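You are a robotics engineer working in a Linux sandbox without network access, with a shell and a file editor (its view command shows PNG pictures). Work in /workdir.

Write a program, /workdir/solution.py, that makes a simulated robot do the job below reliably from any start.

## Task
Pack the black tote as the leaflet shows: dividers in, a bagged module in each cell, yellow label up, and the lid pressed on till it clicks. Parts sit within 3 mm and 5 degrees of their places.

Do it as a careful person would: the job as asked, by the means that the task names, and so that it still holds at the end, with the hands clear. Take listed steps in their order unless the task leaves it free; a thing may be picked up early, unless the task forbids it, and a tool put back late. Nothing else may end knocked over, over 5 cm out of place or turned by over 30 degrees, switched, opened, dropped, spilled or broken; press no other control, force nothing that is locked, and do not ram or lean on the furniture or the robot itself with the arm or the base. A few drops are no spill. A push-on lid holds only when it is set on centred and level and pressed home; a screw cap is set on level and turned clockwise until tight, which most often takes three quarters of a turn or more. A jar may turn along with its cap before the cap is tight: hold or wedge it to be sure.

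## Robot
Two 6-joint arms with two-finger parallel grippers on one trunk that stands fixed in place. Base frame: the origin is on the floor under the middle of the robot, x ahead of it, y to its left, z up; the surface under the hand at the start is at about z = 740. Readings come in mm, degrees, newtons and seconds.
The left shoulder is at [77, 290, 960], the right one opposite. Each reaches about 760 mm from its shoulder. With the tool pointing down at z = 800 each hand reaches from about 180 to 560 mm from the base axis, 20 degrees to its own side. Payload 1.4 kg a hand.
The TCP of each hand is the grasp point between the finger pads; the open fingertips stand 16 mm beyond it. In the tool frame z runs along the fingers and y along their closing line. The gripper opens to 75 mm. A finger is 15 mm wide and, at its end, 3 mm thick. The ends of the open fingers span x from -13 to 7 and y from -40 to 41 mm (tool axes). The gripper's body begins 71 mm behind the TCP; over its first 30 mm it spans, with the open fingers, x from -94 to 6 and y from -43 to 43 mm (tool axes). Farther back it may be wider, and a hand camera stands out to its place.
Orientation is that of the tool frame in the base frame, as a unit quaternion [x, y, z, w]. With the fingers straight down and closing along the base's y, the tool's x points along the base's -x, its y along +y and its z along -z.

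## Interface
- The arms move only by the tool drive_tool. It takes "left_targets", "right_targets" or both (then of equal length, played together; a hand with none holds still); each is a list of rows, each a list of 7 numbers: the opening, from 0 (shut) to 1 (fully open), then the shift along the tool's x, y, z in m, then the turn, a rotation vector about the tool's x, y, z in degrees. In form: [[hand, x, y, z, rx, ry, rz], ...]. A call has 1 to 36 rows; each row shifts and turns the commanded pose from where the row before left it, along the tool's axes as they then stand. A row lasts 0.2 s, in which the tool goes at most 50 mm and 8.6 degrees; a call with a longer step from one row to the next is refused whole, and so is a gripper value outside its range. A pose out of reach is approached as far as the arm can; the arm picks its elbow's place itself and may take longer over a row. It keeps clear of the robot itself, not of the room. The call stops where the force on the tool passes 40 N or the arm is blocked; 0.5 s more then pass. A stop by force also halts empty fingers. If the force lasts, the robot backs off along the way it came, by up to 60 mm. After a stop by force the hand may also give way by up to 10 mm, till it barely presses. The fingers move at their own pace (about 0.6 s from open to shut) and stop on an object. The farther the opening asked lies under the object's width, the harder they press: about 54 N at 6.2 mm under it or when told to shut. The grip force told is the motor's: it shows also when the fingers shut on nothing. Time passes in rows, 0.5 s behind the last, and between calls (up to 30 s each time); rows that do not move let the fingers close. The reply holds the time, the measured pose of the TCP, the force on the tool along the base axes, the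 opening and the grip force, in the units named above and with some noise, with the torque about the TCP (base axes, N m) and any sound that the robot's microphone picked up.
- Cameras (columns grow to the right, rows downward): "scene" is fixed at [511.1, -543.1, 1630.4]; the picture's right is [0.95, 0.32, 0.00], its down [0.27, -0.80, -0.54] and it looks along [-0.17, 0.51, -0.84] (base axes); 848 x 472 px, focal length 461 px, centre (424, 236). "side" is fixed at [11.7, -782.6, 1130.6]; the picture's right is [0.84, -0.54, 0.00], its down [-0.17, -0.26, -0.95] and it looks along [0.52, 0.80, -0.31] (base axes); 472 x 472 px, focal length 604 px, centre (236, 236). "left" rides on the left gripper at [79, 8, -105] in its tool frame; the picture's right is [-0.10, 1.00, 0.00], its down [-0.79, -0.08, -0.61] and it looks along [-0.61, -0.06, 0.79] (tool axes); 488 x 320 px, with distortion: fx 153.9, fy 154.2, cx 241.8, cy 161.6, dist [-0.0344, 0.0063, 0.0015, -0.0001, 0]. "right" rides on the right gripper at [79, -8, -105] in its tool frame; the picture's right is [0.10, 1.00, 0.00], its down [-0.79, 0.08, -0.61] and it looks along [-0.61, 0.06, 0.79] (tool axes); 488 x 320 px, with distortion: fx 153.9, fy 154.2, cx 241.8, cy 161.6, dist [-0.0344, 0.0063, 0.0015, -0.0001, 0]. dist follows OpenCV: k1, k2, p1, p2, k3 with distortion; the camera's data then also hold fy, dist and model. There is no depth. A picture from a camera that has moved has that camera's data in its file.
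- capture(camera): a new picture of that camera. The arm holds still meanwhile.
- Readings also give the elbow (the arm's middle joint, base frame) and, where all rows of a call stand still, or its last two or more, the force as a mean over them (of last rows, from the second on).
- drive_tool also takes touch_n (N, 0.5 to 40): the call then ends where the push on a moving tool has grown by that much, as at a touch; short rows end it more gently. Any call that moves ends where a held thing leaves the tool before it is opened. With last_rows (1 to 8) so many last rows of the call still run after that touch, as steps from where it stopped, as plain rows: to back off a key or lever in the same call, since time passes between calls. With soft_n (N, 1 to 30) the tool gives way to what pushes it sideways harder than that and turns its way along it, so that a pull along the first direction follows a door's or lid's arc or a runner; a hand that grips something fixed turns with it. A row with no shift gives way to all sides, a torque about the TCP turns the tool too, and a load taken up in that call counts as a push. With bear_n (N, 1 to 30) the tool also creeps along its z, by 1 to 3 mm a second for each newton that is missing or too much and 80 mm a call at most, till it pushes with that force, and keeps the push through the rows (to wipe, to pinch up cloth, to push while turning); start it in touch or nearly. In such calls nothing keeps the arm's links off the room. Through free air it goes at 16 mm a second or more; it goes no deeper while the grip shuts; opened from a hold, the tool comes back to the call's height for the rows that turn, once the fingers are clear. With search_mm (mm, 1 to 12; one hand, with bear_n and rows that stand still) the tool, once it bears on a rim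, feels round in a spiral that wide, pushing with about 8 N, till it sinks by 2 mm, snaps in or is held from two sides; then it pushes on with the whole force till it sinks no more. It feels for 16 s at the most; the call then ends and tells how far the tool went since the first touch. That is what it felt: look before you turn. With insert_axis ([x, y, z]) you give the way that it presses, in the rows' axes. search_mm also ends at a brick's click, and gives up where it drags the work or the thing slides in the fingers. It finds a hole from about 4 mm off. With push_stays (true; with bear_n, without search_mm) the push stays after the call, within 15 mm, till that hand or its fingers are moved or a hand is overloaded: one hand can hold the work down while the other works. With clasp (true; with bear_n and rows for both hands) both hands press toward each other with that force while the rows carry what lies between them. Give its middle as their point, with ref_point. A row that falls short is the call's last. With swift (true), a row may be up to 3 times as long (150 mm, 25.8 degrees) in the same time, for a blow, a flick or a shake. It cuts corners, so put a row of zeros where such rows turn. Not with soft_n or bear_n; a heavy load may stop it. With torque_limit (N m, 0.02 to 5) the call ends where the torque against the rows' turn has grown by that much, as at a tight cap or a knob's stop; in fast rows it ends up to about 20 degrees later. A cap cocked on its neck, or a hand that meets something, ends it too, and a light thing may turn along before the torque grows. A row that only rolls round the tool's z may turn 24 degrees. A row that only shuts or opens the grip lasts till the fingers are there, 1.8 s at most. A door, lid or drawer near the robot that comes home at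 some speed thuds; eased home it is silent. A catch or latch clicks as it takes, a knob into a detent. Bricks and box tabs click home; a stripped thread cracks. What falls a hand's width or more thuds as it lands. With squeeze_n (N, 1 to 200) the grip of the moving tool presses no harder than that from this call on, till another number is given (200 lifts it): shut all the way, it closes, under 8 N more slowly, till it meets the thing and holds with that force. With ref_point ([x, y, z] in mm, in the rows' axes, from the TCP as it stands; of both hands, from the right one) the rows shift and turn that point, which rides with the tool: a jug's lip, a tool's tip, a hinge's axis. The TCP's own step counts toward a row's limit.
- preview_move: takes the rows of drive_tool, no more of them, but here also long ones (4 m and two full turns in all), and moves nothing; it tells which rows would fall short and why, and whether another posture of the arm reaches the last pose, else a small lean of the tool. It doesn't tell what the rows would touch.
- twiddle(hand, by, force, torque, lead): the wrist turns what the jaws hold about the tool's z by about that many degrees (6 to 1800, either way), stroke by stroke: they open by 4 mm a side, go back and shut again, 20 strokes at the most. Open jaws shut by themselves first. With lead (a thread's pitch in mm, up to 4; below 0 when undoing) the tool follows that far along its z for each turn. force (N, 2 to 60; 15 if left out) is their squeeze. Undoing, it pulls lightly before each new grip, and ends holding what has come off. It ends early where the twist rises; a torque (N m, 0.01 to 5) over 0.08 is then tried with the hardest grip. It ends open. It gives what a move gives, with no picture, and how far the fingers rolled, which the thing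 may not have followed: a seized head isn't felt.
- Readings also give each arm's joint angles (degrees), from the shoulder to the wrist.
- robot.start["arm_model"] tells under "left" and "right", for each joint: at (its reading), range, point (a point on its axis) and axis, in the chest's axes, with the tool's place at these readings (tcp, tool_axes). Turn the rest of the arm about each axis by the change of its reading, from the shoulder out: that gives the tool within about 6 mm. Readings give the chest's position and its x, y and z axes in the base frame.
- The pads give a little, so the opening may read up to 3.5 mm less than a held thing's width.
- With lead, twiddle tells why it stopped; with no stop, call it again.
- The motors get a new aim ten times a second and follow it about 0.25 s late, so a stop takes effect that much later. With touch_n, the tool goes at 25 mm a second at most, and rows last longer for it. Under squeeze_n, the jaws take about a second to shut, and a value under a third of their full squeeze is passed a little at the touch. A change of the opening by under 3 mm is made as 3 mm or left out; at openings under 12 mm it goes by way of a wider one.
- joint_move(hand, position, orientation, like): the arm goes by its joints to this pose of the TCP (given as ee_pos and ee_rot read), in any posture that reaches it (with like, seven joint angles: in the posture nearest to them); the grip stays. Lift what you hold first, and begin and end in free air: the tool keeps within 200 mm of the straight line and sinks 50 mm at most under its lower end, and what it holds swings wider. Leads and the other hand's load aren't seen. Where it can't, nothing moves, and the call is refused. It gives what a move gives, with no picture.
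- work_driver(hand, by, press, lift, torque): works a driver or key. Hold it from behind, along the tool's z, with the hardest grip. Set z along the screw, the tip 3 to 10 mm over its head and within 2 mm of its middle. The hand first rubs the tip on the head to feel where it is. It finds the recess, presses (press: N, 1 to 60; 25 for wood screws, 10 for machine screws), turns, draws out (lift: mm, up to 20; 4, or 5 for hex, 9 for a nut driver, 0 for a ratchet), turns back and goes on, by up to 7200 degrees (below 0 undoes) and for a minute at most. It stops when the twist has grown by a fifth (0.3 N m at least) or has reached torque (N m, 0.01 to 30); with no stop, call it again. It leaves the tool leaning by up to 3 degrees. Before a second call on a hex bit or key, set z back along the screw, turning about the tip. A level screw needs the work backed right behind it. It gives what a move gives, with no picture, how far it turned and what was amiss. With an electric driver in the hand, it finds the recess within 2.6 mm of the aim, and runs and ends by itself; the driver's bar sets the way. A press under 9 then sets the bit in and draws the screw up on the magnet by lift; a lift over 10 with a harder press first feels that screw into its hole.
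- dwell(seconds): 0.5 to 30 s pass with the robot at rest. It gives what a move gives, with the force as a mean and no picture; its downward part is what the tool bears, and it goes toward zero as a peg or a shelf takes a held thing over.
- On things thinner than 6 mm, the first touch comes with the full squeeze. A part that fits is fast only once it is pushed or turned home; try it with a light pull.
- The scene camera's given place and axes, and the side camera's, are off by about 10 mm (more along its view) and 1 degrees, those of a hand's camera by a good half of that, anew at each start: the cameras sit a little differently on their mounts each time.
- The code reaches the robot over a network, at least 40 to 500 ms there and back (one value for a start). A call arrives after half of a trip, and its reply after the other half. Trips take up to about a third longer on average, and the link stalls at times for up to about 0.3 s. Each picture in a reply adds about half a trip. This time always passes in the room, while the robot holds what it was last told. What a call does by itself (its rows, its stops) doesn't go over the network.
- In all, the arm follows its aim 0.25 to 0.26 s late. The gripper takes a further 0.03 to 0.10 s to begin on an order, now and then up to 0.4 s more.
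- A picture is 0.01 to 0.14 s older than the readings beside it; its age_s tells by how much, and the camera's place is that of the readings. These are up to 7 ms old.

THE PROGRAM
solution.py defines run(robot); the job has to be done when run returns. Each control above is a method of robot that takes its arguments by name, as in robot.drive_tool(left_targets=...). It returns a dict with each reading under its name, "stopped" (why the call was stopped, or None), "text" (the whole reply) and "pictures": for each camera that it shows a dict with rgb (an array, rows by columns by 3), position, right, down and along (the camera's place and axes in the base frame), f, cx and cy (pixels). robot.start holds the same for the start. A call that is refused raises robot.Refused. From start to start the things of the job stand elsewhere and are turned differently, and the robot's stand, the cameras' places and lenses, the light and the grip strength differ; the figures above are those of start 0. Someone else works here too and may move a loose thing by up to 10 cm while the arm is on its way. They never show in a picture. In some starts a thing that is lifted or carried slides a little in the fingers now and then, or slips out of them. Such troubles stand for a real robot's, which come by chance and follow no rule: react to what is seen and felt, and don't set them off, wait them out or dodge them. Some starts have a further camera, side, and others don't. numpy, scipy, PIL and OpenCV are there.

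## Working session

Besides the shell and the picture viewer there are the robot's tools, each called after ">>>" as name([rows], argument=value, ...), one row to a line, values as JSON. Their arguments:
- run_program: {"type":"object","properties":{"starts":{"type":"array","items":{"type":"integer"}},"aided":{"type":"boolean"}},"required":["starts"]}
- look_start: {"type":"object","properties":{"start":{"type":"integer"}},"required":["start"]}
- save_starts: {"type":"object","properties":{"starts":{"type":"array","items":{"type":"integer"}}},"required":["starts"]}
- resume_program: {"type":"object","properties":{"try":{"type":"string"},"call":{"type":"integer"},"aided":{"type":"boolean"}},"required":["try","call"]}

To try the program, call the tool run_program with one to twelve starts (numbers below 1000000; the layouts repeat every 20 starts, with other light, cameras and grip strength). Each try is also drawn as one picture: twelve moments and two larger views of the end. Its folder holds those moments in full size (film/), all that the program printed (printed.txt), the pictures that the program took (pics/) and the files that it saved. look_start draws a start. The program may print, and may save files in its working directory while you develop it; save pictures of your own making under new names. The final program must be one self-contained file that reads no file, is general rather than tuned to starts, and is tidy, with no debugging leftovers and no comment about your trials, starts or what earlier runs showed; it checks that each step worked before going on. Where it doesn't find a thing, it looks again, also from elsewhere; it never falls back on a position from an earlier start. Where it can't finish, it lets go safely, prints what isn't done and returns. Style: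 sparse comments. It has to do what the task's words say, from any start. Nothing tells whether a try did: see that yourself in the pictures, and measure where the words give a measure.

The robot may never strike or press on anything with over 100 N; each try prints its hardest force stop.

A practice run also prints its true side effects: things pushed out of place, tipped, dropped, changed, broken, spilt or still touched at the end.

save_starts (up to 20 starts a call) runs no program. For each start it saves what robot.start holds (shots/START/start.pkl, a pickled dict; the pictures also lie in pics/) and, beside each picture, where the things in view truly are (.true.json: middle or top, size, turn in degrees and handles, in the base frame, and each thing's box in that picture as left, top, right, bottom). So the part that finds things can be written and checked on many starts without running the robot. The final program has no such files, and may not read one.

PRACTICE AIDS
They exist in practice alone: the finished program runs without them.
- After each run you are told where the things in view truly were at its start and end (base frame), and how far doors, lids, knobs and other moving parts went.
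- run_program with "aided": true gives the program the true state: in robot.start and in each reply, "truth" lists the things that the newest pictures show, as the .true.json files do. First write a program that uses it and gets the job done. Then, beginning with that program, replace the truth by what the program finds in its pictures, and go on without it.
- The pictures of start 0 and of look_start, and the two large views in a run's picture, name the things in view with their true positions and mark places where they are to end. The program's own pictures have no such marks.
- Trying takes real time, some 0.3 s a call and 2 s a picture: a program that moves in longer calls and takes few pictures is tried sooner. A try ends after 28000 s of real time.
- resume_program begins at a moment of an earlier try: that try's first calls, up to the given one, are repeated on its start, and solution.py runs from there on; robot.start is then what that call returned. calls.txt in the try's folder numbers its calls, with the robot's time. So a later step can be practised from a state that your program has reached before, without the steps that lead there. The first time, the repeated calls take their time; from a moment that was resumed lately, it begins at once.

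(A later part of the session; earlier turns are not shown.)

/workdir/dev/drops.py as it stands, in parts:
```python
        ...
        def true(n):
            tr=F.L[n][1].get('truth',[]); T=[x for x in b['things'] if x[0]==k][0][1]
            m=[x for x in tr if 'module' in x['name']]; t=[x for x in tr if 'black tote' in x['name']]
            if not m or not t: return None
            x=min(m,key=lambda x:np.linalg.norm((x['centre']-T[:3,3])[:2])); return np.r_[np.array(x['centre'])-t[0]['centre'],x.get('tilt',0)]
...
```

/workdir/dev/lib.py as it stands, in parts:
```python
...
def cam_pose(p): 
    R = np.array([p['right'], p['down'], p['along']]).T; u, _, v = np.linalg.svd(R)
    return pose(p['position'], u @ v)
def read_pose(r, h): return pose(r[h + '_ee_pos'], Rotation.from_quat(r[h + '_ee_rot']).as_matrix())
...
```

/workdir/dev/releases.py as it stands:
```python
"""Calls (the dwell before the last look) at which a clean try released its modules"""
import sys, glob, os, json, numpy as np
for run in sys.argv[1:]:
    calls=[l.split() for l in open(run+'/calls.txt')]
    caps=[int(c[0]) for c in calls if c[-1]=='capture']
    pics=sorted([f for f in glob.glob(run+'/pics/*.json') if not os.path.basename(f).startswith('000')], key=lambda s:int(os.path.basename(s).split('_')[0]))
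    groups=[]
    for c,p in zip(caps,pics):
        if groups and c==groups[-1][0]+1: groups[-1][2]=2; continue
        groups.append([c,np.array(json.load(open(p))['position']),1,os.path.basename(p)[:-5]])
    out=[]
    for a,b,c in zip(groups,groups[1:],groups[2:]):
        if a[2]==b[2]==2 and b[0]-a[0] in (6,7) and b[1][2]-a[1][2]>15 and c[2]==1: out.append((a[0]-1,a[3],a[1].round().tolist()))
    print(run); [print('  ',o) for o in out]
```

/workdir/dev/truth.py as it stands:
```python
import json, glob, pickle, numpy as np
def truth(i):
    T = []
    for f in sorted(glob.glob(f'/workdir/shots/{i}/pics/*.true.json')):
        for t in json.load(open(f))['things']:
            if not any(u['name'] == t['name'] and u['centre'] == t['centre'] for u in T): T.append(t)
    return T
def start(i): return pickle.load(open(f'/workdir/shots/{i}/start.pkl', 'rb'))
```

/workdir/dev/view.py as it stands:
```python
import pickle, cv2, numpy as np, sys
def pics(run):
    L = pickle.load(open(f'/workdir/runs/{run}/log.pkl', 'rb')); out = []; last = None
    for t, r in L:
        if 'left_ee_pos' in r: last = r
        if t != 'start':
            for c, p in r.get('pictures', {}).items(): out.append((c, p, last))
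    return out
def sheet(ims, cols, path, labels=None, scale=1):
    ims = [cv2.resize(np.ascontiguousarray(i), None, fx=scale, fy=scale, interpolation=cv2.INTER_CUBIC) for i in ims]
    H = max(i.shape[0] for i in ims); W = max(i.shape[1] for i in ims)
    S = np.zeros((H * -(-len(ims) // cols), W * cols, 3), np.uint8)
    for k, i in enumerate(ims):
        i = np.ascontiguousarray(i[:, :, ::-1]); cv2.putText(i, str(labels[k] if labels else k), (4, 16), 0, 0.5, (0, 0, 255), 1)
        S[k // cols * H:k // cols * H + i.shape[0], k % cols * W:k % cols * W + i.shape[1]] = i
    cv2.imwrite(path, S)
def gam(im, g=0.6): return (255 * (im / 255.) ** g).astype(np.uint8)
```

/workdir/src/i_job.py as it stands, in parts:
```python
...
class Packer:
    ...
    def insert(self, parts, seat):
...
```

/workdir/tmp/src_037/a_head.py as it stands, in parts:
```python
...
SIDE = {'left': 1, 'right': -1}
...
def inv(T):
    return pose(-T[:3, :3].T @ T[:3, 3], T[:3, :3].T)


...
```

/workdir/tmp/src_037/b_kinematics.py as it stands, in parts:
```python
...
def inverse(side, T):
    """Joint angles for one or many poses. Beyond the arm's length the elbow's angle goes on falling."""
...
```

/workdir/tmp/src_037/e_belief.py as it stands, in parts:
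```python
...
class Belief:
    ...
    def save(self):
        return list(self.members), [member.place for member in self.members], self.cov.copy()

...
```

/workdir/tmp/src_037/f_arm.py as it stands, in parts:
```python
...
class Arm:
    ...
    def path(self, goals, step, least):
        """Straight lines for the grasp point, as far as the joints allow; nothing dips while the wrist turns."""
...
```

>>> run_program(starts=[423,426,428,429,434,437])

```text
start 423: the program ran to its end; ended at 1072 s after 657 calls; force stops 0; side effects: none; picture: runs/052_start423/film.png
truly, at the start (base frame, mm): short divider middle [346.0, 248.0, 772.0], turned -88.0 degrees; long divider middle [385.0, 250.0, 772.0], turned -88.0 degrees; long divider middle [421.0, 251.0, 772.0], turned -88.0 degrees; long divider middle [457.0, 253.0, 772.0], turned -88.0 degrees; bagged module middle [258.0, -309.0, 774.0], turned -82.0 degrees; bagged module middle [311.0, -301.0, 774.0], turned -82.0 degrees; bagged module middle [365.0, -294.0, 774.0], turned -82.0 degrees; bagged module middle [418.0, -286.0, 774.0], turned -82.0 degrees; bagged module middle [273.0, -412.0, 774.0], turned -82.0 degrees; bagged module middle [326.0, -404.0, 774.0], turned -82.0 degrees; bagged module middle [380.0, -397.0, 774.0], turned -82.0 degrees; bagged module middle [433.0, -389.0, 774.0], turned -82.0 degrees; blue lid middle [247.0, -106.0, 758.0], turned -97.0 degrees; black tote middle [430.0, -70.0, 777.0], turned -90.0 degrees; divider holder middle [402.0, 251.0, 751.0], turned -88.0 degrees; bag holder middle [346.0, -349.0, 747.0], turned -82.0 degrees
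truly, at the end (base frame, mm): short divider middle [429.0, -70.0, 773.0], turned 0.0 degrees; long divider middle [398.0, -71.0, 773.0], turned -90.0 degrees; long divider middle [429.0, -70.0, 773.0], turned -90.0 degrees; long divider middle [460.0, -70.0, 773.0], turned -90.0 degrees; bagged module middle [383.0, -25.0, 776.0], turned -90.0 degrees; bagged module middle [415.0, -25.0, 776.0], turned -91.0 degrees; bagged module middle [445.0, -26.0, 776.0], turned -91.0 degrees; bagged module middle [476.0, -25.0, 776.0], turned -90.0 degrees; bagged module middle [383.0, -116.0, 776.0], turned -90.0 degrees; bagged module middle [415.0, -115.0, 776.0], turned -90.0 degrees; bagged module middle [445.0, -114.0, 776.0], turned -90.0 degrees; bagged module middle [475.0, -115.0, 776.0], turned -90.0 degrees; blue lid middle [430.0, -70.0, 821.0], turned -90.0 degrees; bag holder middle [345.0, -349.0, 747.0], turned -82.0 degrees; divider holder middle [402.0, 251.0, 751.0], turned -88.0 degrees; scrap tray middle [345.0, 600.0, 754.0], turned -93.0 degrees
The tote is packed and its lid has clicked.

start 426: the program ran to its end; ended at 1133 s after 786 calls; force stops 0; side effects: none; picture: runs/052_start426/film.png
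truly, at the start (base frame, mm): short divider middle [435.0, 367.0, 772.0], turned -100.0 degrees; long divider middle [473.0, 360.0, 772.0], turned -100.0 degrees; long divider middle [509.0, 354.0, 772.0], turned -100.0 degrees; long divider middle [544.0, 347.0, 772.0], turned -100.0 degrees; bagged module middle [461.0, -236.0, 774.0], turned -102.0 degrees; bagged module middle [514.0, -246.0, 774.0], turned -102.0 degrees; bagged module middle [567.0, -257.0, 774.0], turned -102.0 degrees; bagged module middle [620.0, -268.0, 774.0], turned -102.0 degrees; bagged module middle [441.0, -338.0, 774.0], turned -102.0 degrees; bagged module middle [493.0, -348.0, 774.0], turned -102.0 degrees; bagged module middle [546.0, -359.0, 774.0], turned -102.0 degrees; bagged module middle [599.0, -370.0, 774.0], turned -102.0 degrees; blue lid middle [340.0, 30.0, 758.0], turned -88.0 degrees; black tote middle [530.0, 30.0, 777.0], turned -90.0 degrees; divider holder middle [490.0, 357.0, 751.0], turned -100.0 degrees; bag holder middle [530.0, -303.0, 747.0], turned -102.0 degrees
truly, at the end (base frame, mm): short divider middle [529.0, 30.0, 773.0], turned 0.0 degrees; long divider middle [498.0, 30.0, 773.0], turned -90.0 degrees; long divider middle [530.0, 30.0, 773.0], turned -90.0 degrees; long divider middle [561.0, 30.0, 773.0], turned 90.0 degrees; bagged module middle [576.0, 75.0, 776.0], turned -90.0 degrees; bagged module middle [544.0, 74.0, 776.0], turned -90.0 degrees; bagged module middle [513.0, 75.0, 776.0], turned -90.0 degrees; bagged module middle [513.0, -14.0, 776.0], turned -90.0 degrees; bagged module middle [482.0, 75.0, 776.0], turned 89.0 degrees; bagged module middle [575.0, -15.0, 776.0], turned 89.0 degrees; bagged module middle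 [544.0, -15.0, 776.0], turned 90.0 degrees; bagged module middle [482.0, -15.0, 776.0], turned 90.0 degrees; blue lid middle [529.0, 30.0, 821.0], turned -90.0 degrees; divider holder middle [490.0, 357.0, 751.0], turned -100.0 degrees; bag holder middle [530.0, -303.0, 747.0], turned -102.0 degrees; scrap tray middle [445.0, 700.0, 754.0], turned -93.0 degrees
The tote is packed and its lid has clicked.

start 428: the program ran to its end; ended at 1447 s after 808 calls; force stops 0; side effects: none; picture: runs/052_start428/film.png
truly, at the start (base frame, mm): short divider middle [405.0, 349.0, 772.0], turned -130.0 degrees; long divider middle [435.0, 324.0, 772.0], turned -130.0 degrees; long divider middle [463.0, 301.0, 772.0], turned -130.0 degrees; long divider middle [491.0, 278.0, 772.0], turned -130.0 degrees; bagged module middle [418.0, -207.0, 774.0], turned -80.0 degrees; bagged module middle [471.0, -198.0, 774.0], turned -80.0 degrees; bagged module middle [525.0, -189.0, 774.0], turned -80.0 degrees; bagged module middle [578.0, -179.0, 774.0], turned -80.0 degrees; bagged module middle [436.0, -310.0, 774.0], turned -80.0 degrees; bagged module middle [489.0, -300.0, 774.0], turned -80.0 degrees; bagged module middle [542.0, -291.0, 774.0], turned -80.0 degrees; bagged module middle [596.0, -282.0, 774.0], turned -80.0 degrees; blue lid middle [344.0, 38.0, 758.0], turned -89.0 degrees; divider holder middle [448.0, 313.0, 751.0], turned -130.0 degrees; black tote middle [530.0, 30.0, 777.0], turned -90.0 degrees; bag holder middle [507.0, -245.0, 747.0], turned -80.0 degrees
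truly, at the end (base frame, mm): short divider middle [530.0, 31.0, 773.0], turned 180.0 degrees; long divider middle [498.0, 32.0, 773.0], turned -90.0 degrees; long divider middle [529.0, 31.0, 773.0], turned -90.0 degrees; long divider middle [561.0, 30.0, 773.0], turned 90.0 degrees; bagged module middle [575.0, 76.0, 776.0], turned -90.0 degrees; bagged module middle [484.0, 76.0, 776.0], turned -90.0 degrees; bagged module middle [543.0, 74.0, 776.0], turned -90.0 degrees; bagged module middle [514.0, -13.0, 776.0], turned -90.0 degrees; bagged module middle [545.0, -14.0, 776.0], turned -90.0 degrees; bagged module middle [575.0, -15.0, 776.0], turned -91.0 degrees; bagged module middle [513.0, 74.0, 776.0], turned -90.0 degrees; bagged module middle [483.0, -15.0, 776.0], turned -91.0 degrees; blue lid middle [530.0, 31.0, 821.0], turned -90.0 degrees; divider holder middle [448.0, 313.0, 751.0], turned -130.0 degrees; bag holder middle [507.0, -245.0, 747.0], turned -80.0 degrees
The tote is packed and its lid has clicked.

start 429: the program ran to its end; ended at 1385 s after 771 calls; force stops 0; side effects: none; picture: runs/052_start429/film.png
truly, at the start (base frame, mm): short divider middle [357.0, 298.0, 772.0], turned -109.0 degrees; long divider middle [394.0, 285.0, 772.0], turned -109.0 degrees; long divider middle [428.0, 273.0, 772.0], turned -109.0 degrees; long divider middle [462.0, 262.0, 772.0], turned -109.0 degrees; bagged module middle [444.0, -199.0, 774.0], turned -119.0 degrees; bagged module middle [491.0, -226.0, 774.0], turned -119.0 degrees; bagged module middle [538.0, -252.0, 774.0], turned -119.0 degrees; bagged module middle [586.0, -278.0, 774.0], turned -119.0 degrees; bagged module middle [393.0, -290.0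, 774.0], turned -119.0 degrees; bagged module middle [440.0, -316.0, 774.0], turned -119.0 degrees; bagged module middle [487.0, -343.0, 774.0], turned -119.0 degrees; bagged module middle [535.0, -369.0, 774.0], turned -119.0 degrees; blue lid middle [356.0, 31.0, 758.0], turned -89.0 degrees; divider holder middle [410.0, 280.0, 751.0], turned -109.0 degrees; black tote middle [530.0, 30.0, 777.0], turned -90.0 degrees; bag holder middle [489.0, -284.0, 747.0], turned -119.0 degrees
truly, at the end (base frame, mm): short divider middle [530.0, 30.0, 773.0], turned 180.0 degrees; long divider middle [499.0, 30.0, 773.0], turned -90.0 degrees; long divider middle [531.0, 29.0, 773.0], turned -90.0 degrees; long divider middle [562.0, 29.0, 773.0], turned -90.0 degrees; bagged module middle [577.0, 75.0, 776.0], turned -90.0 degrees; bagged module middle [548.0, 75.0, 776.0], turned -90.0 degrees; bagged module middle [483.0, 77.0, 776.0], turned -90.0 degrees; bagged module middle [545.0, -13.0, 776.0], turned -89.0 degrees; bagged module middle [513.0, 76.0, 776.0], turned -90.0 degrees; bagged module middle [577.0, -15.0, 776.0], turned -90.0 degrees; bagged module middle [515.0, -15.0, 776.0], turned -90.0 degrees; bagged module middle [484.0, -15.0, 776.0], turned 90.0 degrees; blue lid middle [530.0, 30.0, 821.0], turned -90.0 degrees; divider holder middle [410.0, 280.0, 751.0], turned -109.0 degrees; bag holder middle [489.0, -284.0, 747.0], turned -119.0 degrees; scrap tray middle [445.0, 700.0, 754.0], turned -93.0 degrees
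the lid is not where it was; trying again
The tote is packed and its lid has clicked.

start 434: the program ran to its end; ended at 1130 s after 758 calls; force stops 0; side effects: none; picture: runs/052_start434/film.png
truly, at the start (base frame, mm): short divider middle [432.0, 97.0, 772.0], turned -80.0 degrees; long divider middle [470.0, 104.0, 772.0], turned -80.0 degrees; long divider middle [506.0, 110.0, 772.0], turned -80.0 degrees; long divider middle [541.0, 116.0, 772.0], turned -80.0 degrees; bagged module middle [332.0, -310.0, 774.0], turned -88.0 degrees; bagged module middle [386.0, -308.0, 774.0], turned -88.0 degrees; bagged module middle [440.0, -306.0, 774.0], turned -88.0 degrees; bagged module middle [494.0, -303.0, 774.0], turned -88.0 degrees; bagged module middle [336.0, -414.0, 774.0], turned -88.0 degrees; bagged module middle [390.0, -412.0, 774.0], turned -88.0 degrees; bagged module middle [444.0, -409.0, 774.0], turned -88.0 degrees; bagged module middle [498.0, -407.0, 774.0], turned -88.0 degrees; blue lid middle [357.0, -89.0, 758.0], turned -90.0 degrees; bag holder middle [415.0, -359.0, 747.0], turned -88.0 degrees; scrap tray middle [445.0, 550.0, 754.0], turned -93.0 degrees; black tote middle [530.0, -120.0, 777.0], turned -90.0 degrees
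truly, at the end (base frame, mm): short divider middle [529.0, -119.0, 773.0], turned -180.0 degrees; long divider middle [560.0, -119.0, 773.0], turned -90.0 degrees; long divider middle [529.0, -119.0, 773.0], turned -90.0 degrees; long divider middle [498.0, -118.0, 773.0], turned -90.0 degrees; bagged module middle [482.0, -74.0, 776.0], turned -90.0 degrees; bagged module middle [513.0, -74.0, 776.0], turned -90.0 degrees; bagged module middle [575.0, -74.0, 776.0], turned 90.0 degrees; bagged module middle [544.0, -75.0, 776.0], turned -90.0 degrees; bagged module middle [482.0, -164.0, 776.0], turned -90.0 degrees; bagged module middle [513.0, -163.0, 776.0], turned -90.0 degrees; bagged module middle [576.0, -164.0, 776.0], turned -90.0 degrees; bagged module middle [544.0, -165.0, 776.0], turned -90.0 degrees; blue lid middle [529.0, -119.0, 821.0], turned -90.0 degrees; bag holder middle [415.0, -359.0, 747.0], turned -88.0 degrees; scrap tray middle [445.0, 550.0, 754.0], turned -93.0 degrees
Packed, but measured to be over 3 mm or 5 degrees off: 1 x long divider

start 437: the program ran to its end; ended at 1235 s after 761 calls; force stops 0; side effects: none; picture: runs/052_start437/film.png
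truly, at the start (base frame, mm): short divider middle [488.0, 210.0, 772.0], turned -82.0 degrees; long divider middle [527.0, 216.0, 772.0], turned -82.0 degrees; long divider middle [562.0, 221.0, 772.0], turned -82.0 degrees; long divider middle [598.0, 227.0, 772.0], turned -82.0 degrees; bagged module middle [482.0, -366.0, 774.0], turned -79.0 degrees; bagged module middle [535.0, -356.0, 774.0], turned -79.0 degrees; bagged module middle [588.0, -346.0, 774.0], turned -79.0 degrees; bagged module middle [641.0, -336.0, 774.0], turned -79.0 degrees; bagged module middle [501.0, -468.0, 774.0], turned -79.0 degrees; bagged module middle [554.0, -458.0, 774.0], turned -79.0 degrees; bagged module middle [608.0, -448.0, 774.0], turned -79.0 degrees; bagged module middle [661.0, -438.0, 774.0], turned -79.0 degrees; blue lid middle [396.0, -69.0, 758.0], turned -83.0 degrees; scrap tray middle [495.0, 600.0, 754.0], turned -93.0 degrees; divider holder middle [543.0, 219.0, 751.0], turned -82.0 degrees; bag holder middle [571.0, -402.0, 747.0], turned -79.0 degrees
truly, at the end (base frame, mm): short divider middle [580.0, -70.0, 773.0], turned 0.0 degrees; long divider middle [580.0, -70.0, 773.0], turned -90.0 degrees; long divider middle [611.0, -69.0, 773.0], turned -90.0 degrees; long divider middle [548.0, -69.0, 773.0], turned -90.0 degrees; bagged module middle [630.0, -25.0, 776.0], turned 90.0 degrees; bagged module middle [534.0, -25.0, 776.0], turned -90.0 degrees; bagged module middle [564.0, -24.0, 776.0], turned 91.0 degrees; bagged module middle [565.0, -115.0, 776.0], turned 90.0 degrees; bagged module middle [596.0, -26.0, 776.0], turned 90.0 degrees; bagged module middle [595.0, -115.0, 776.0], turned 91.0 degrees; bagged module middle [625.0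, -115.0, 776.0], turned 90.0 degrees; bagged module middle [533.0, -115.0, 776.0], turned 91.0 degrees; blue lid middle [580.0, -70.0, 821.0], turned -90.0 degrees; scrap tray middle [495.0, 600.0, 754.0], turned -93.0 degrees; bag holder middle [571.0, -402.0, 747.0], turned -79.0 degrees; divider holder middle [543.0, 219.0, 751.0], turned -82.0 degrees
Packed, but measured to be over 3 mm or 5 degrees off: 1 x module
```

```bash
cd /workdir && cat > dev/enter.py <<'E'
"""stdin lines 'start | short | 3 longs | 8 modules | lid', each thing 'x y z turn', separated by commas -> end list format"""
import sys
for line in sys.stdin:
    if not line.strip(): continue
    start,*groups=line.split('|'); out=[]
    for name,z,g in zip(('short divider','long divider','bagged module','blue lid'),(773,773,776,821),groups):
        for t in g.split(','):
            v=[float(a) for a in t.split()]
            if len(v)==3: v.insert(2,z)
            out.append(f'{name} middle [{v[0]}, {v[1]}, {v[2]}], turned {v[3]} degrees')
    print(start.strip(),'; '.join(out))
E
mkdir -p ends_037 && mv ends/03*.txt ends_037/ && python3 dev/enter.py > ends/052.txt <<'E'
423 | 429 -70 0 | 398 -71 -90, 429 -70 -90, 460 -70 -90 | 383 -25 -90, 415 -25 -91, 445 -26 -91, 476 -25 -90, 383 -116 -90, 415 -115 -90, 445 -114 -90, 475 -115 -90 | 430 -70 -90
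426 | 529 30 0 | 498 30 -90, 530 30 -90, 561 30 90 | 576 75 -90, 544 74 -90, 513 75 -90, 513 -14 -90, 482 75 89, 575 -15 89, 544 -15 90, 482 -15 90 | 529 30 -90
428 | 530 31 180 | 498 32 -90, 529 31 -90, 561 30 90 | 575 76 -90, 484 76 -90, 543 74 -90, 514 -13 -90, 545 -14 -90, 575 -15 -91, 513 74 -90, 483 -15 -91 | 530 31 -90
429 | 530 30 180 | 499 30 -90, 531 29 -90, 562 29 -90 | 577 75 -90, 548 75 -90, 483 77 -90, 545 -13 -89, 513 76 -90, 577 -15 -90, 515 -15 -90, 484 -15 90 | 530 30 -90
434 | 529 -119 -180 | 560 -119 -90, 529 -119 -90, 498 -118 -90 | 482 -74 -90, 513 -74 -90, 575 -74 90, 544 -75 -90, 482 -164 -90, 513 -163 -90, 576 -164 -90, 544 -165 -90 | 529 -119 -90
437 | 580 -70 0 | 580 -70 -90, 611 -69 -90, 548 -69 -90 | 630 -25 90, 534 -25 -90, 564 -24 91, 565 -115 90, 596 -26 90, 595 -115 91, 625 -115 90, 533 -115 91 | 580 -70 -90
E
python3 dev/measure.py ends/052.txt
for r in 032_start77 032_start97; do echo == $r; grep -E 'plan module| release |opened|PLACED mod' runs/$r/log.txt | tail -32 | cut -c1-170; done; python3 dev/drops.py -v runs/032_start77 runs/032_start97
```

```text
423 13/13 places; worst 1.4 mm bagged module [ 0.  -1.4  0. ] at (-46.5, -44.5, 776); next 1.2; worst turn 1 deg
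426 13/13 places; worst 0.8 mm long divider [0.8 0.  0. ] at (0, 0, 773); next 0.8; worst turn 1 deg
428 13/13 places; worst 2.8 mm bagged module [-2.3 -1.5  0. ] at (15.5, 44.5, 776); next 2.0; worst turn 1 deg
429 13/13 places; worst 2.7 mm bagged module [-0.7  2.7  0. ] at (-46.5, 44.5, 776); next 2.4; worst turn 1 deg
434 13/13 places; worst 1.7 mm bagged module [-0.5 -1.6  0. ] at (15.5, -44.5, 776); next 0.9; worst turn 0 deg
437 13/13 places; worst 3.6 mm bagged module [3.6 0.3 0. ] at (46.5, 44.5, 776); next 1.6; worst turn 1 deg
== 032_start77
p49 plan module 39.87 (right,[25.0 -0.0 60.2],[87.3 -0.0 157.4])
p59 release 772.50 [-0.6 -0.3 26.3 6.8 0.1 -0.1] [-4.3 -0.1 0.0] 2.78
p59 opened 23.90 [-0.7 0.5 26.2 7.0 0.1 -0.1]
p61 PLACED module (60,66) [-0.2 1.7 0.1 0.0 -0.0 0.6]
p61 plan module 12.62 (right,[25.0 -0.0 60.2],[87.3 -0.0 157.4])
p73 release 768.50 [0.5 0.1 19.5 -0.1 0.2 -0.0] [1.0 -1.0 -0.1] 1.82
p73 opened 23.90 [0.0 -0.4 19.5 -0.2 0.2 -0.1]
p75 PLACED module (53,57) [0.6 -0.5 0.0 0.1 -0.0 0.1]
p75 plan module 5.03 (right,[0.0 0.0 61.4],[76.1 -0.0 163.1])
p87 release 770.50 [-0.4 -0.7 22.2 -0.1 0.0 0.2] [-0.6 0.0 -1.8] 3.20
p87 opened 23.90 [-1.3 -0.9 23.4 -0.2 0.2 0.3]
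p89 PLACED module (85,88) [-0.9 -1.4 0.1 0.1 -0.0 0.2]
p89 plan module 2.10 (right,[-13.0 0.0 62.3],[-15.7 0.0 179.3])
p99 release 775.50 [0.1 -0.3 26.6 -0.1 0.0 0.0] [0.2 0.7 0.6] 5.21
p99 opened 24.30 [0.3 -0.2 24.3 -0.2 -0.1 0.0]
p101 PLACED module (84,86) [0.2 -1.1 0.0 -0.0 0.0 0.6]
p101 plan module 39.69 (right,[0.0 0.0 60.2],[87.3 -0.0 157.4])
p115 release 764.50 [-0.5 -0.4 18.3 6.4 0.2 0.0] [2.0 0.6 0.5] 4.32
p115 opened 23.90 [0.3 -0.9 17.8 6.4 -0.0 0.2]
p117 PLACED module (42,46) [0.3 1.9 0.0 -0.0 0.0 0.3]
p117 plan module 11.22 (right,[-13.0 0.0 60.2],[87.3 -0.0 157.4])
p131 release 763.50 [0.6 -0.2 15.3 -0.1 0.0 0.0] [2.3 -0.6 -0.1] 4.96
p131 opened 24.30 [-0.1 1.7 20.1 0.4 0.1 -0.0]
p133 PLACED module (64,66) [0.4 -0.7 0.1 -0.0 -0.0 -0.2]
p133 plan module 11.91 (right,[0.0 0.0 62.3],[66.0 -0.0 167.5])
p145 release 758.50 [-0.3 0.3 13.2 0.2 0.1 -0.1] [1.3 -0.6 -0.9] 8.07
p145 opened 23.90 [-0.2 0.0 13.6 0.2 0.1 -0.0]
p147 PLACED module (76,79) [-0.9 -0.4 0.1 -0.0 -0.0 0.4]
p147 plan module 12.33 (right,[0.0 0.0 60.2],[87.3 -0.0 157.4])
p159 release 773.50 [0.2 -0.3 26.5 -0.2 0.0 0.1] [-1.1 -0.6 -0.5] 6.83
p159 opened 24.30 [-0.2 0.9 27.8 -0.0 0.1 -0.0]
p161 PLACED module (34,35) [0.3 -0.0 0.1 0.0 -0.0 -0.1]
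== 032_start97
p65 plan module 40.90 (right,[-25.0 0.0 60.2],[0.0 -58.0 0.0])
p79 release 775.50 [-0.4 0.2 30.4 -6.6 0.1 -0.1] [1.6 0.6 -0.2] 4.92
p79 opened 24.00 [-0.1 1.2 25.9 -6.6 0.1 -0.1]
p81 PLACED module (47,58) [-0.3 -5.4 0.1 0.1 -0.0 -0.1]
p81 plan module 11.62 (right,[-25.0 0.0 60.2],[0.0 -58.0 0.0])
p95 release 772.50 [0.0 0.2 24.7 0.0 -0.1 -0.1] [-0.9 0.0 0.2] 3.03
p95 opened 24.00 [0.1 -0.6 25.4 -0.1 -0.2 -0.1]
p97 PLACED module (42,46) [-0.1 -0.4 0.1 0.1 -0.0 -0.1]
p97 plan module 5.02 (right,[0.0 0.0 61.4],[0.0 -50.0 0.0])
p107 release 770.50 [0.1 -0.3 22.1 0.1 0.1 0.2] [-1.8 -0.4 0.1] 3.52
p107 opened 24.00 [0.3 -0.8 22.2 -0.1 -0.0 0.2]
p109 PLACED module (66,69) [0.9 -0.2 0.1 -0.1 0.0 0.4]
p109 plan module 2.13 (right,[0.0 0.0 62.1],[0.0 20.0 0.0])
p123 release 775.50 [-0.4 -0.5 27.4 -0.1 0.1 0.2] [-1.7 -0.8 -1.2] 5.90
p123 opened 24.20 [-0.4 -0.2 28.3 -0.2 0.2 -0.1]
p125 PLACED module (76,80) [-0.0 0.6 0.0 -0.2 -0.0 0.5]
p125 plan module 40.22 (right,[13.0 0.0 60.2],[0.0 -58.0 0.0])
p135 release 764.50 [0.4 -0.1 16.3 -6.2 -0.0 0.2] [-2.0 0.1 -0.2] 3.31
p135 opened 24.00 [0.0 -0.2 16.4 -6.2 -0.0 0.1]
p137 PLACED module (46,50) [0.2 0.9 0.0 -0.1 -0.0 -0.8]
p137 plan module 10.30 (right,[-13.0 0.0 60.3],[-61.6 0.0 169.1])
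p149 release 774.50 [-0.0 0.1 29.5 0.1 0.1 -0.2] [-2.2 -0.2 -0.4] 8.50
p149 opened 24.20 [0.5 -0.7 29.9 -0.2 -0.1 -0.2]
p151 PLACED module (80,100) [0.3 -0.5 -0.0 -0.1 -0.0 -0.1]
p151 plan module 12.15 (right,[0.0 0.0 62.3],[0.0 -43.0 0.0])
p161 release 761.50 [-0.6 0.0 13.6 0.1 -0.1 -0.0] [0.5 0.1 0.3] 5.55
p161 opened 24.00 [-0.5 0.2 13.4 0.1 -0.1 -0.0]
p163 PLACED module (70,71) [1.7 0.3 0.1 0.0 0.0 -0.5]
p163 plan module 12.32 (right,[0.0 0.0 60.2],[0.0 -58.0 0.0])
p173 release 765.50 [0.4 0.2 18.1 -0.1 -0.2 -0.0] [-1.0 -0.3 -0.3] 6.30
p173 opened 24.00 [0.2 0.7 17.4 0.0 -0.1 -0.0]
p175 PLACED module (38,41) [0.4 0.5 0.1 -0.1 0.0 0.3]
start77 59 r [46.5 44.5] esterr [-0.3 -0.4] at release [-3.5  1.5] h 26.0 tilt 7.0 drop [5. 0.] end [1.5 1.5] end esterr [ 0.2 -0.7] (60, 66)
start77 73 r [15.5 44.5] esterr [ 0.7 -0. ] at release [-0.5 -0.5] h 20.0 tilt 0.0 drop [-1.  0.] end [-1.5 -0.5] end esterr [ 0.9 -0.1] (53, 57)
start77 87 r [-15.5  44.5] esterr [ 0.8 -1.1] at release [-1.5  1.5] h 22.0 tilt 1.0 drop [0. 0.] end [-1.5  1.5] end esterr [ 0.1 -0.5] (85, 88)
start77 99 r [-46.5  44.5] esterr [-0.3  1.2] at release [ 0.5 -0.5] h 26.0 tilt 1.0 drop [0. 0.] end [ 0.5 -0.5] end esterr [0.6 1.3] (84, 86)
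start77 115 r [ 46.5 -44.5] esterr [-0.1  0.3] at release [-3.5 -0.5] h 18.0 tilt 6.0 drop [5. 0.] end [ 1.5 -0.5] end esterr [ 0.4 -0.4] (42, 46)
start77 131 r [ 15.5 -44.5] esterr [ 0.4 -0.1] at release [-0.5 -0.5] h 16.0 tilt 1.0 drop [0. 0.] end [-0.5 -0.5] end esterr [-0.2  0.2] (64, 66)
start77 145 r [-15.5 -44.5] esterr [ 0.7 -0.2] at release [-0.5  0.5] h 13.0 tilt 1.0 drop [0. 0.] end [-0.5  0.5] end esterr [0.2 0.4] (76, 79)
start77 159 r [-46.5 -44.5] esterr [0.3 0.7] at release [-0.5 -1.5] h 27.0 tilt 0.0 drop [0. 0.] end [-0.5 -1.5] end esterr [0.4 0.7] (34, 35)
start97 79 r [46.5 44.5] esterr [-0.1  0.8] at release [-3.5 -0.5] h 30.0 tilt 7.0 drop [6. 0.] end [ 2.5 -0.5] end esterr [2.9 0.8] (47, 58)
start97 95 r [15.5 44.5] esterr [-0.7  0.5] at release [ 0.5 -0.5] h 25.0 tilt 0.0 drop [0. 0.] end [ 0.5 -0.5] end esterr [-0.1  0.3] (42, 46)
start97 107 r [-15.5  44.5] esterr [ 0.8 -0.4] at release [-0.5  0.5] h 22.0 tilt 1.0 drop [0. 0.] end [-0.5  0.5] end esterr [0.7 0.4] (66, 69)
start97 123 r [-46.5  44.5] esterr [-0.9  0.4] at release [0.5 0.5] h 27.0 tilt 1.0 drop [0. 0.] end [0.5 0.5] end esterr [0.2 0.1] (76, 80)
start97 135 r [ 46.5 -44.5] esterr [-0.6  0.3] at release [-2.5 -0.5] h 16.0 tilt 6.0 drop [2. 0.] end [-0.5 -0.5] end esterr [-0.4  0.1] (46, 50)
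start97 149 r [ 15.5 -44.5] esterr [-0.5  0.5] at release [ 0.5 -0.5] h 30.0 tilt 0.0 drop [0. 0.] end [ 0.5 -0.5] end esterr [0.  0.8] (80, 100)
start97 161 r [-15.5 -44.5] esterr [-0.5 -1.2] at release [0.5 0.5] h 14.0 tilt 1.0 drop [-1.  1.] end [-0.5  1.5] end esterr [0.2 0.2] (70, 71)
start97 173 r [-46.5 -44.5] esterr [0.2 0.2] at release [-0.5 -0.5] h 18.0 tilt 0.0 drop [0. 0.] end [-0.5 -0.5] end esterr [-0.1  0.3] (38, 41)
inner 8 (outward +) esterr, at release, drop, end, end esterr
 mean [-0.26 -0.01  0.25  0.12  0.   -0.12  0.25  0.   -0.05 -0.18 20.25] 
 std  [0.6  0.64 0.66 0.7  0.5  0.33 0.83 0.87 0.42 0.39 5.4 ]
outer 8 (outward +) esterr, at release, drop, end, end esterr
 mean [-0.05  0.08 -1.62  0.5   2.25  0.    0.62  0.5   0.23  0.1  23.5 ] 
 std  [0.44 0.62 1.69 0.71 2.49 0.   1.05 0.71 1.06 0.65 4.95]
```

```bash
cd /workdir && cat src/b_kinematics.py; cat dev/m_peek.py dev/opens.py; python3 dev/releases.py runs/052_start437; ls shots | tr '\n' ' '; python3 - <<'E'
import sys; sys.path.insert(0,'/workdir/dev')
import json,glob
for s in range(20):
    seen={}
    for f in glob.glob(f'/workdir/shots/{s}/pics/*.true.json'):
        d=json.load(open(f)); d=d if isinstance(d,list) else d.get('things',d)
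        for t in d:
            if 'tote' in t['name']: seen[t['name']]=t.get('centre')
    print(s,seen)
E
```

```text
# ---------------------------------------------------------------- arm geometry

LOW = np.array([-148.0, -88, 31, -88, 2, -118])  # the elbow is kept from going straight
HIGH = np.array([173.0, 118, 175, 88, 178, 118])
UPPER_ARM, FOREARM, BEND = 264.0, np.hypot(245, 60), np.degrees(np.arctan2(60, 245))


def forward(side, q):
    """The tool's pose at these joint angles, and its twist for one degree of each joint."""
    points = np.array([[60, 0, 960], [80, 0, 960], [80, 0, 1224], [325, 0, 1284], [325, 0, 1210], [325, 0, 1210.0]])
    points[:, 1] = 300 * side
    axes = np.array([[0, 0, -side], [0, 1, 0], [0, 1, 0], [0, 1, 0], [side, 0, 0], [0, 0, side]], float)
    chain = np.eye(4)
    for j, angle in enumerate(q - np.array([0, 0, 90, 90, 90, 0])):
        step = shift(*points[j]) @ turn(*axes[j] * angle) @ shift(*-points[j])
        points[j], axes[j] = apply(chain, points[j]), chain[:3, :3] @ axes[j]
        chain = chain @ step
    T = chain @ shift(281, 300 * side, 1043.7) @ DOWN
    moves = np.radians(np.cross(axes, T[:3, 3] - points))
    return T, np.hstack([moves @ T[:3, :3], axes @ T[:3, :3]]).T


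def inverse(side, T):
    """Joint angles for one or many poses. Beyond the arm's length the elbow's angle goes on falling."""
    x, y, z = T[..., :3, 0], T[..., :3, 1], T[..., :3, 2]
    wrist = T[..., :3, 3] - 44 * x - 166.3 * z - [60, 300 * side, 960]
    heading = np.arctan2(wrist[..., 1], wrist[..., 0])
    out = np.stack([np.cos(heading), np.sin(heading), 0 * heading], -1)
    tilt = np.arctan2((z * out).sum(-1), -z[..., 2])
    u = (wrist * out).sum(-1) - 20 - 74 * np.sin(tilt)
    w = wrist[..., 2] + 74 * np.cos(tilt)
    cosine = (u * u + w * w - UPPER_ARM ** 2 - FOREARM ** 2) / (2 * UPPER_ARM * FOREARM)
    elbow = np.arccos(np.clip(cosine, -1, 1))
    shoulder = np.arctan2(u, w) - np.arctan2(FOREARM * np.sin(elbow), UPPER_ARM + FOREARM * np.cos(elbow))
    axis = out * np.cos(tilt)[..., None] + np.sin(tilt)[..., None] * [0, 0, 1]
    q = np.degrees(np.stack([-side * heading, shoulder, elbow - np.maximum(cosine - 1, 0), np.pi - tilt - shoulder - elbow,
                             side * np.arcsin(np.cross(out, z)[..., 2]),
                             side * np.arctan2(-(y * axis).sum(-1), -(x * axis).sum(-1))], -1))
    return q + [0, 0, BEND, -BEND, 90, 0]


def leeway_of(q):
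    """Degrees left to the nearest joint limit."""
    return np.minimum(q - LOW, HIGH - q).min(-1)
import numpy as np
def run(robot):
    hand = min(('left', 'right'), key=lambda h: abs(robot.start[h + '_finger_gap'] - 20))
    def tell(tag, r):
        tr = r.get('truth', [])
        t = [x['centre'] for x in tr if 'black' in x['name'] or 'short' in x['name']]
        m = min([x for x in tr if 'module' in x['name']], key=lambda x: np.hypot(*np.subtract(x['centre'], r[hand + '_ee_pos'])[:2]))
        print(tag, hand, [r[hand + '_' + k] for k in ('ee_pos', 'force', 'finger_gap')], m['centre'], m['yaw'], m['tilt'], m['foot_top_z'], t)
    robot.capture(camera='left'), robot.capture(camera='right')
    tell('start', robot.dwell(seconds=4))
    print(robot.start[hand + '_ee_rot'], robot.start[hand + '_joint angles'])
    for gap in 24, 20, 24, 20:
        tell(gap, robot.drive_tool(**{hand + '_targets': [[gap / 75, 0, 0, 0, 0, 0, 0]] * 2}))
"""For each module release: hand pitch, tips over rim or card (model), shift of the hand's reading on opening, estimated landing"""
import sys; sys.path.insert(0,'/workdir/dev')
from lib import *
for key in sys.argv[1:]:
    run=key.split('/')[-1]; F=Fake(run); TR=pickle.load(open(f'/workdir/runs/{run}/trace.pkl','rb'))
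    for i,(a,b) in enumerate(zip(TR,TR[1:])):
        held=[x for x in a['things'] if x[2] and x[0]>8]
        if not held or any(x[2] for x in b['things']): continue
        k,T,hand,_=held[0]
        opens=[n for n in range(a['call'],b['call']) if F.L[n][0][0]=='drive_tool' and F.L[n][0][1].get(hand+'_targets',[[0]])[0][0]>0.1]
        if not opens or abs(F.L[opens[0]][0][1][hand+'_targets'][0][0]-24/75)>1e-6: continue
        sc,arm,v=restore(F,a); arm=[x for x in sc.arms if x.hand==hand][0]
        n=opens[0]; before=[r for c,r in F.L[:n] if 'left_ee_pos' in r][-1]; after=F.L[n][1]
        arm.note(before); tote=[x for x in a['things'] if x[0]==1][0][1]
        H=arm.T; lat=(H[0,3]-tote[0,3]); outer=abs(lat)>31
        tip=apply(H,np.vstack([s.points for s in arm.fingers.solids]))[:,2].min()
        wide=apply(H,corners((-13,7),12,(16,)))[:,2].min()
        d=np.subtract(after[hand+'_ee_pos'],before[hand+'_ee_pos'])*[np.sign(lat),1,1]
        pitch=np.degrees(np.arcsin(H[2,0])); lean=np.degrees(np.arcsin(H[2,1]))
        ref=811 if outer else 799
        print(run[4:],i,hand[0],'outer' if outer else 'inner','%.0f'%lat,'pitch %.0f lean %.1f tip %.1f wide %.1f'%(pitch,lean,tip-ref,wide-ref),'shift',d.round(1),'gap',after[hand+'_finger_gap'])
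runs/052_start437
   (308, '349_right', [631.0, -171.0, 829.0])
   (359, '403_right', [607.0, -175.0, 821.0])
   (410, '456_right', [574.0, -148.0, 840.0])
   (473, '522_right', [517.0, 29.0, 952.0])
   (530, '581_right', [632.0, -242.0, 816.0])
   (580, '633_right', [606.0, -224.0, 833.0])
   (629, '684_right', [574.0, -239.0, 849.0])
   (688, '744_right', [544.0, -241.0, 821.0])
0 1 10 11 12 13 14 15 16 17 18 19 2 3 4 5 6 7 8 9 0 {'black tote': [480.0, -20.0, 777.0]}
1 {'black tote': [430.0, -120.0, 777.0]}
2 {'black tote': [480.0, 30.0, 777.0]}
3 {'black tote': [430.0, -70.0, 777.0]}
4 {'black tote': [480.0, -20.0, 777.0]}
5 {}
6 {'black tote': [530.0, 30.0, 777.0]}
7 {'black tote': [430.0, -20.0, 777.0]}
8 {'black tote': [530.0, 30.0, 777.0]}
9 {'black tote': [530.0, 30.0, 777.0]}
10 {'black tote': [480.0, 30.0, 777.0]}
11 {'black tote': [430.0, -20.0, 777.0]}
12 {'black tote': [430.0, 80.0, 777.0]}
13 {'black tote': [480.0, 30.0, 777.0]}
14 {}
15 {'black tote': [480.0, -20.0, 777.0]}
16 {'black tote': [430.0, 80.0, 777.0]}
17 {}
18 {'black tote': [480.0, -20.0, 777.0]}
19 {'black tote': [480.0, 80.0, 777.0]}
```

```bash
cd /workdir && cat > dev/posture.py <<'E'
"""End offsets of the modules against the arm's posture at release, for clean tries."""
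import sys,os,json,re; sys.path.insert(0,'/workdir/dev')
from lib import *
ends={}
for f in glob.glob('/workdir/ends*/*.txt'):
    for line in open(f): ends[line.split()[0]]=line
rows=[]
for run in sys.argv[1:]:
    start=run.split('start')[-1]
    things=[(n.strip(),np.array([float(v) for v in p.split(',')]),float(a)) for n,p,a in re.findall(r'([a-z ]+?) middle \[([^\]]+)\], turned (-?[\d.]+)',ends[start])]
    g=lambda k:np.mean([p for n,p,a in things if n==k],0)
    c=(0.5*g('blue lid')+0.25*g('short divider')+0.25*g('long divider'))[:2]
    calls=[l.split() for l in open(run+'/calls.txt')]; caps=[int(x[0]) for x in calls if x[-1]=='capture']
    P=sorted([f for f in glob.glob(run+'/pics/*.json') if not os.path.basename(f).startswith('000')],key=lambda s:int(os.path.basename(s).split('_')[0]))
    G=[]
    for n,p in zip(caps,P):
        if G and n==G[-1][0]+1: G[-1][2]=2; continue
        G.append([n,json.load(open(p)),1,os.path.basename(p)[:-5]])
    rel=[a for a,b,d in zip(G,G[1:],G[2:]) if a[2]==b[2]==2 and b[0]-a[0] in (6,7,8) and b[1]['position'][2]-a[1]['position'][2]>12 and d[2]==1]
    for a in rel:
        hand=a[3].split('_')[1]; r0=start_=None
        s0=pickle.load(open('/workdir/shots/0/start.pkl','rb')); mount=inv(read_pose(s0,hand))@cam_pose(s0['pictures'][hand])
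        T=cam_pose(a[1])@inv(mount); q=inverse(SIDE[hand],T)
        if T[2,3]<800 or abs(T[0,1])<0.9: continue
        seat=np.array([np.clip(np.floor((T[0,3]-c[0])/31),-2,1)*31+15.5,44.5*np.sign(T[1,3]-c[1])])
        rows.append([int(start),a[0]-1,SIDE[hand],np.degrees(np.arccos(-T[2,2])),q[2],T[2,3],c[0],c[1]])
    mine=[r for r in rows if r[0]==int(start)]
    mine=mine[-8:]; rows=[r for r in rows if r[0]!=int(start)]
    if len(mine)<8: print(run,'only',len(mine)); continue
    for r,seat in zip(mine,[(x,y) for y in (44.5,-44.5) for x in (46.5,15.5,-15.5,-46.5)]):
        d=min([p[:2]-c-seat for n,p,a in things if n=='bagged module'],key=np.linalg.norm)
        rows.append(r+[*seat,*(d*np.sign(seat)),np.linalg.norm(d)])
R=np.array(rows); np.save('/workdir/tmp/posture.npy',R); np.set_printoptions(precision=1)
print('start call side tilt elbow z | tote | seat | lat len r'); print(R[np.argsort(-R[:,-1])][:22])
for nm,m in (('tilt<25',R[:,3]<25),('25-45',(R[:,3]>=25)&(R[:,3]<45)),('>45',R[:,3]>=45),('elbow<38',R[:,4]<38),('38-50',(R[:,4]>=38)&(R[:,4]<50)),('50-70',(R[:,4]>=50)&(R[:,4]<70)),('>70',R[:,4]>=70)):
    print(nm,m.sum(),'rms %.2f'%np.sqrt((R[m,-1]**2).mean()),'>2:',(R[m,-1]>2).sum())
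E
python3 dev/posture.py runs/03[789]_* runs/052_*
```

```text
start call side tilt elbow z | tote | seat | lat len r
[[437.  308.   -1.   57.9  31.8 838.4 579.9 -69.8  46.5  44.5   3.6   0.3   3.6]
 [403.  261.   -1.   20.9  63.4 832.9 429.  -71.   46.5  44.5  -3.5   0.5   3.5]
 [428.  344.   -1.   51.9  52.8 833.7 529.8  31.   15.5  44.5  -2.3  -1.5   2.8]
 [429.  470.   -1.   41.5  57.3 830.2 530.2  29.8 -46.5  44.5   0.7   2.7   2.7]
 [417.  586.   -1.   58.1  33.9 823.2 579.8 -69.8  46.5 -44.5   2.7  -0.3   2.7]
 [400.  392.   -1.   13.2  56.8 836.1 479.8 -20.8 -46.5  44.5   1.2   2.2   2.6]
 [410.  449.   -1.   24.2  54.7 838.4 480.   30.9 -46.5  44.5   2.5   0.6   2.6]
 [403.  587.   -1.    2.  108.6 830.8 429.  -71.  -46.5 -44.5   0.5   2.5   2.5]
 [409.  358.   -1.   38.8  31.9 827.3 530.1  30.1  15.5  44.5   2.4  -0.6   2.5]
 [429.  362.   -1.   49.2  32.9 820.6 530.2  29.8  15.5  44.5   2.3   0.7   2.4]
 [400.  451.   -1.   22.3  51.9 837.9 479.8 -20.8  46.5 -44.5  -2.2   0.8   2.4]
 [429.  421.   -1.   49.4  51.2 822.4 530.2  29.8 -15.5  44.5   1.7   1.7   2.4]
 [408.  356.   -1.   50.7  49.3 831.3 530.8  29.7  15.5  44.5  -0.3  -2.2   2.2]
 [412.  618.   -1.    2.3  54.4 834.8 430.1  81.  -46.5 -44.5   1.6   1.5   2.2]
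 [409.  588.   -1.   49.6  49.5 817.9 530.1  30.1  15.5 -44.5  -1.6  -1.4   2.1]
 [418.  319.   -1.   28.7  50.9 825.4 479.6 -20.8  15.5  44.5  -2.1   0.3   2.1]
 [410.  655.   -1.   13.7  69.8 834.7 480.   30.9 -46.5 -44.5   1.5   1.4   2.1]
 [428.  546.   -1.   41.   50.5 837.6 529.8  31.   46.5 -44.5  -1.3   1.5   2. ]
 [428.  425.   -1.   45.4  51.7 832.2 529.8  31.  -15.5  44.5   1.3  -1.5   2. ]
 [407.  405.   -1.   10.5  69.2 833.  430.2 -21.  -46.5  44.5  -1.3   1.5   2. ]
 [404.  617.   -1.   11.8  78.1 834.2 480.  -19.8 -46.5 -44.5  -1.5  -1.2   2. ]
 [429.  574.   -1.   49.4  48.9 817.3 530.2  29.8  15.5 -44.5  -0.7  -1.7   1.8]]
tilt<25 113 rms 1.13 >2: 8
25-45 65 rms 1.12 >2: 4
>45 30 rms 1.66 >2: 8
elbow<38 10 rms 2.03 >2: 4
38-50 27 rms 1.10 >2: 2
50-70 124 rms 1.21 >2: 13
>70 47 rms 1.05 >2: 1
```

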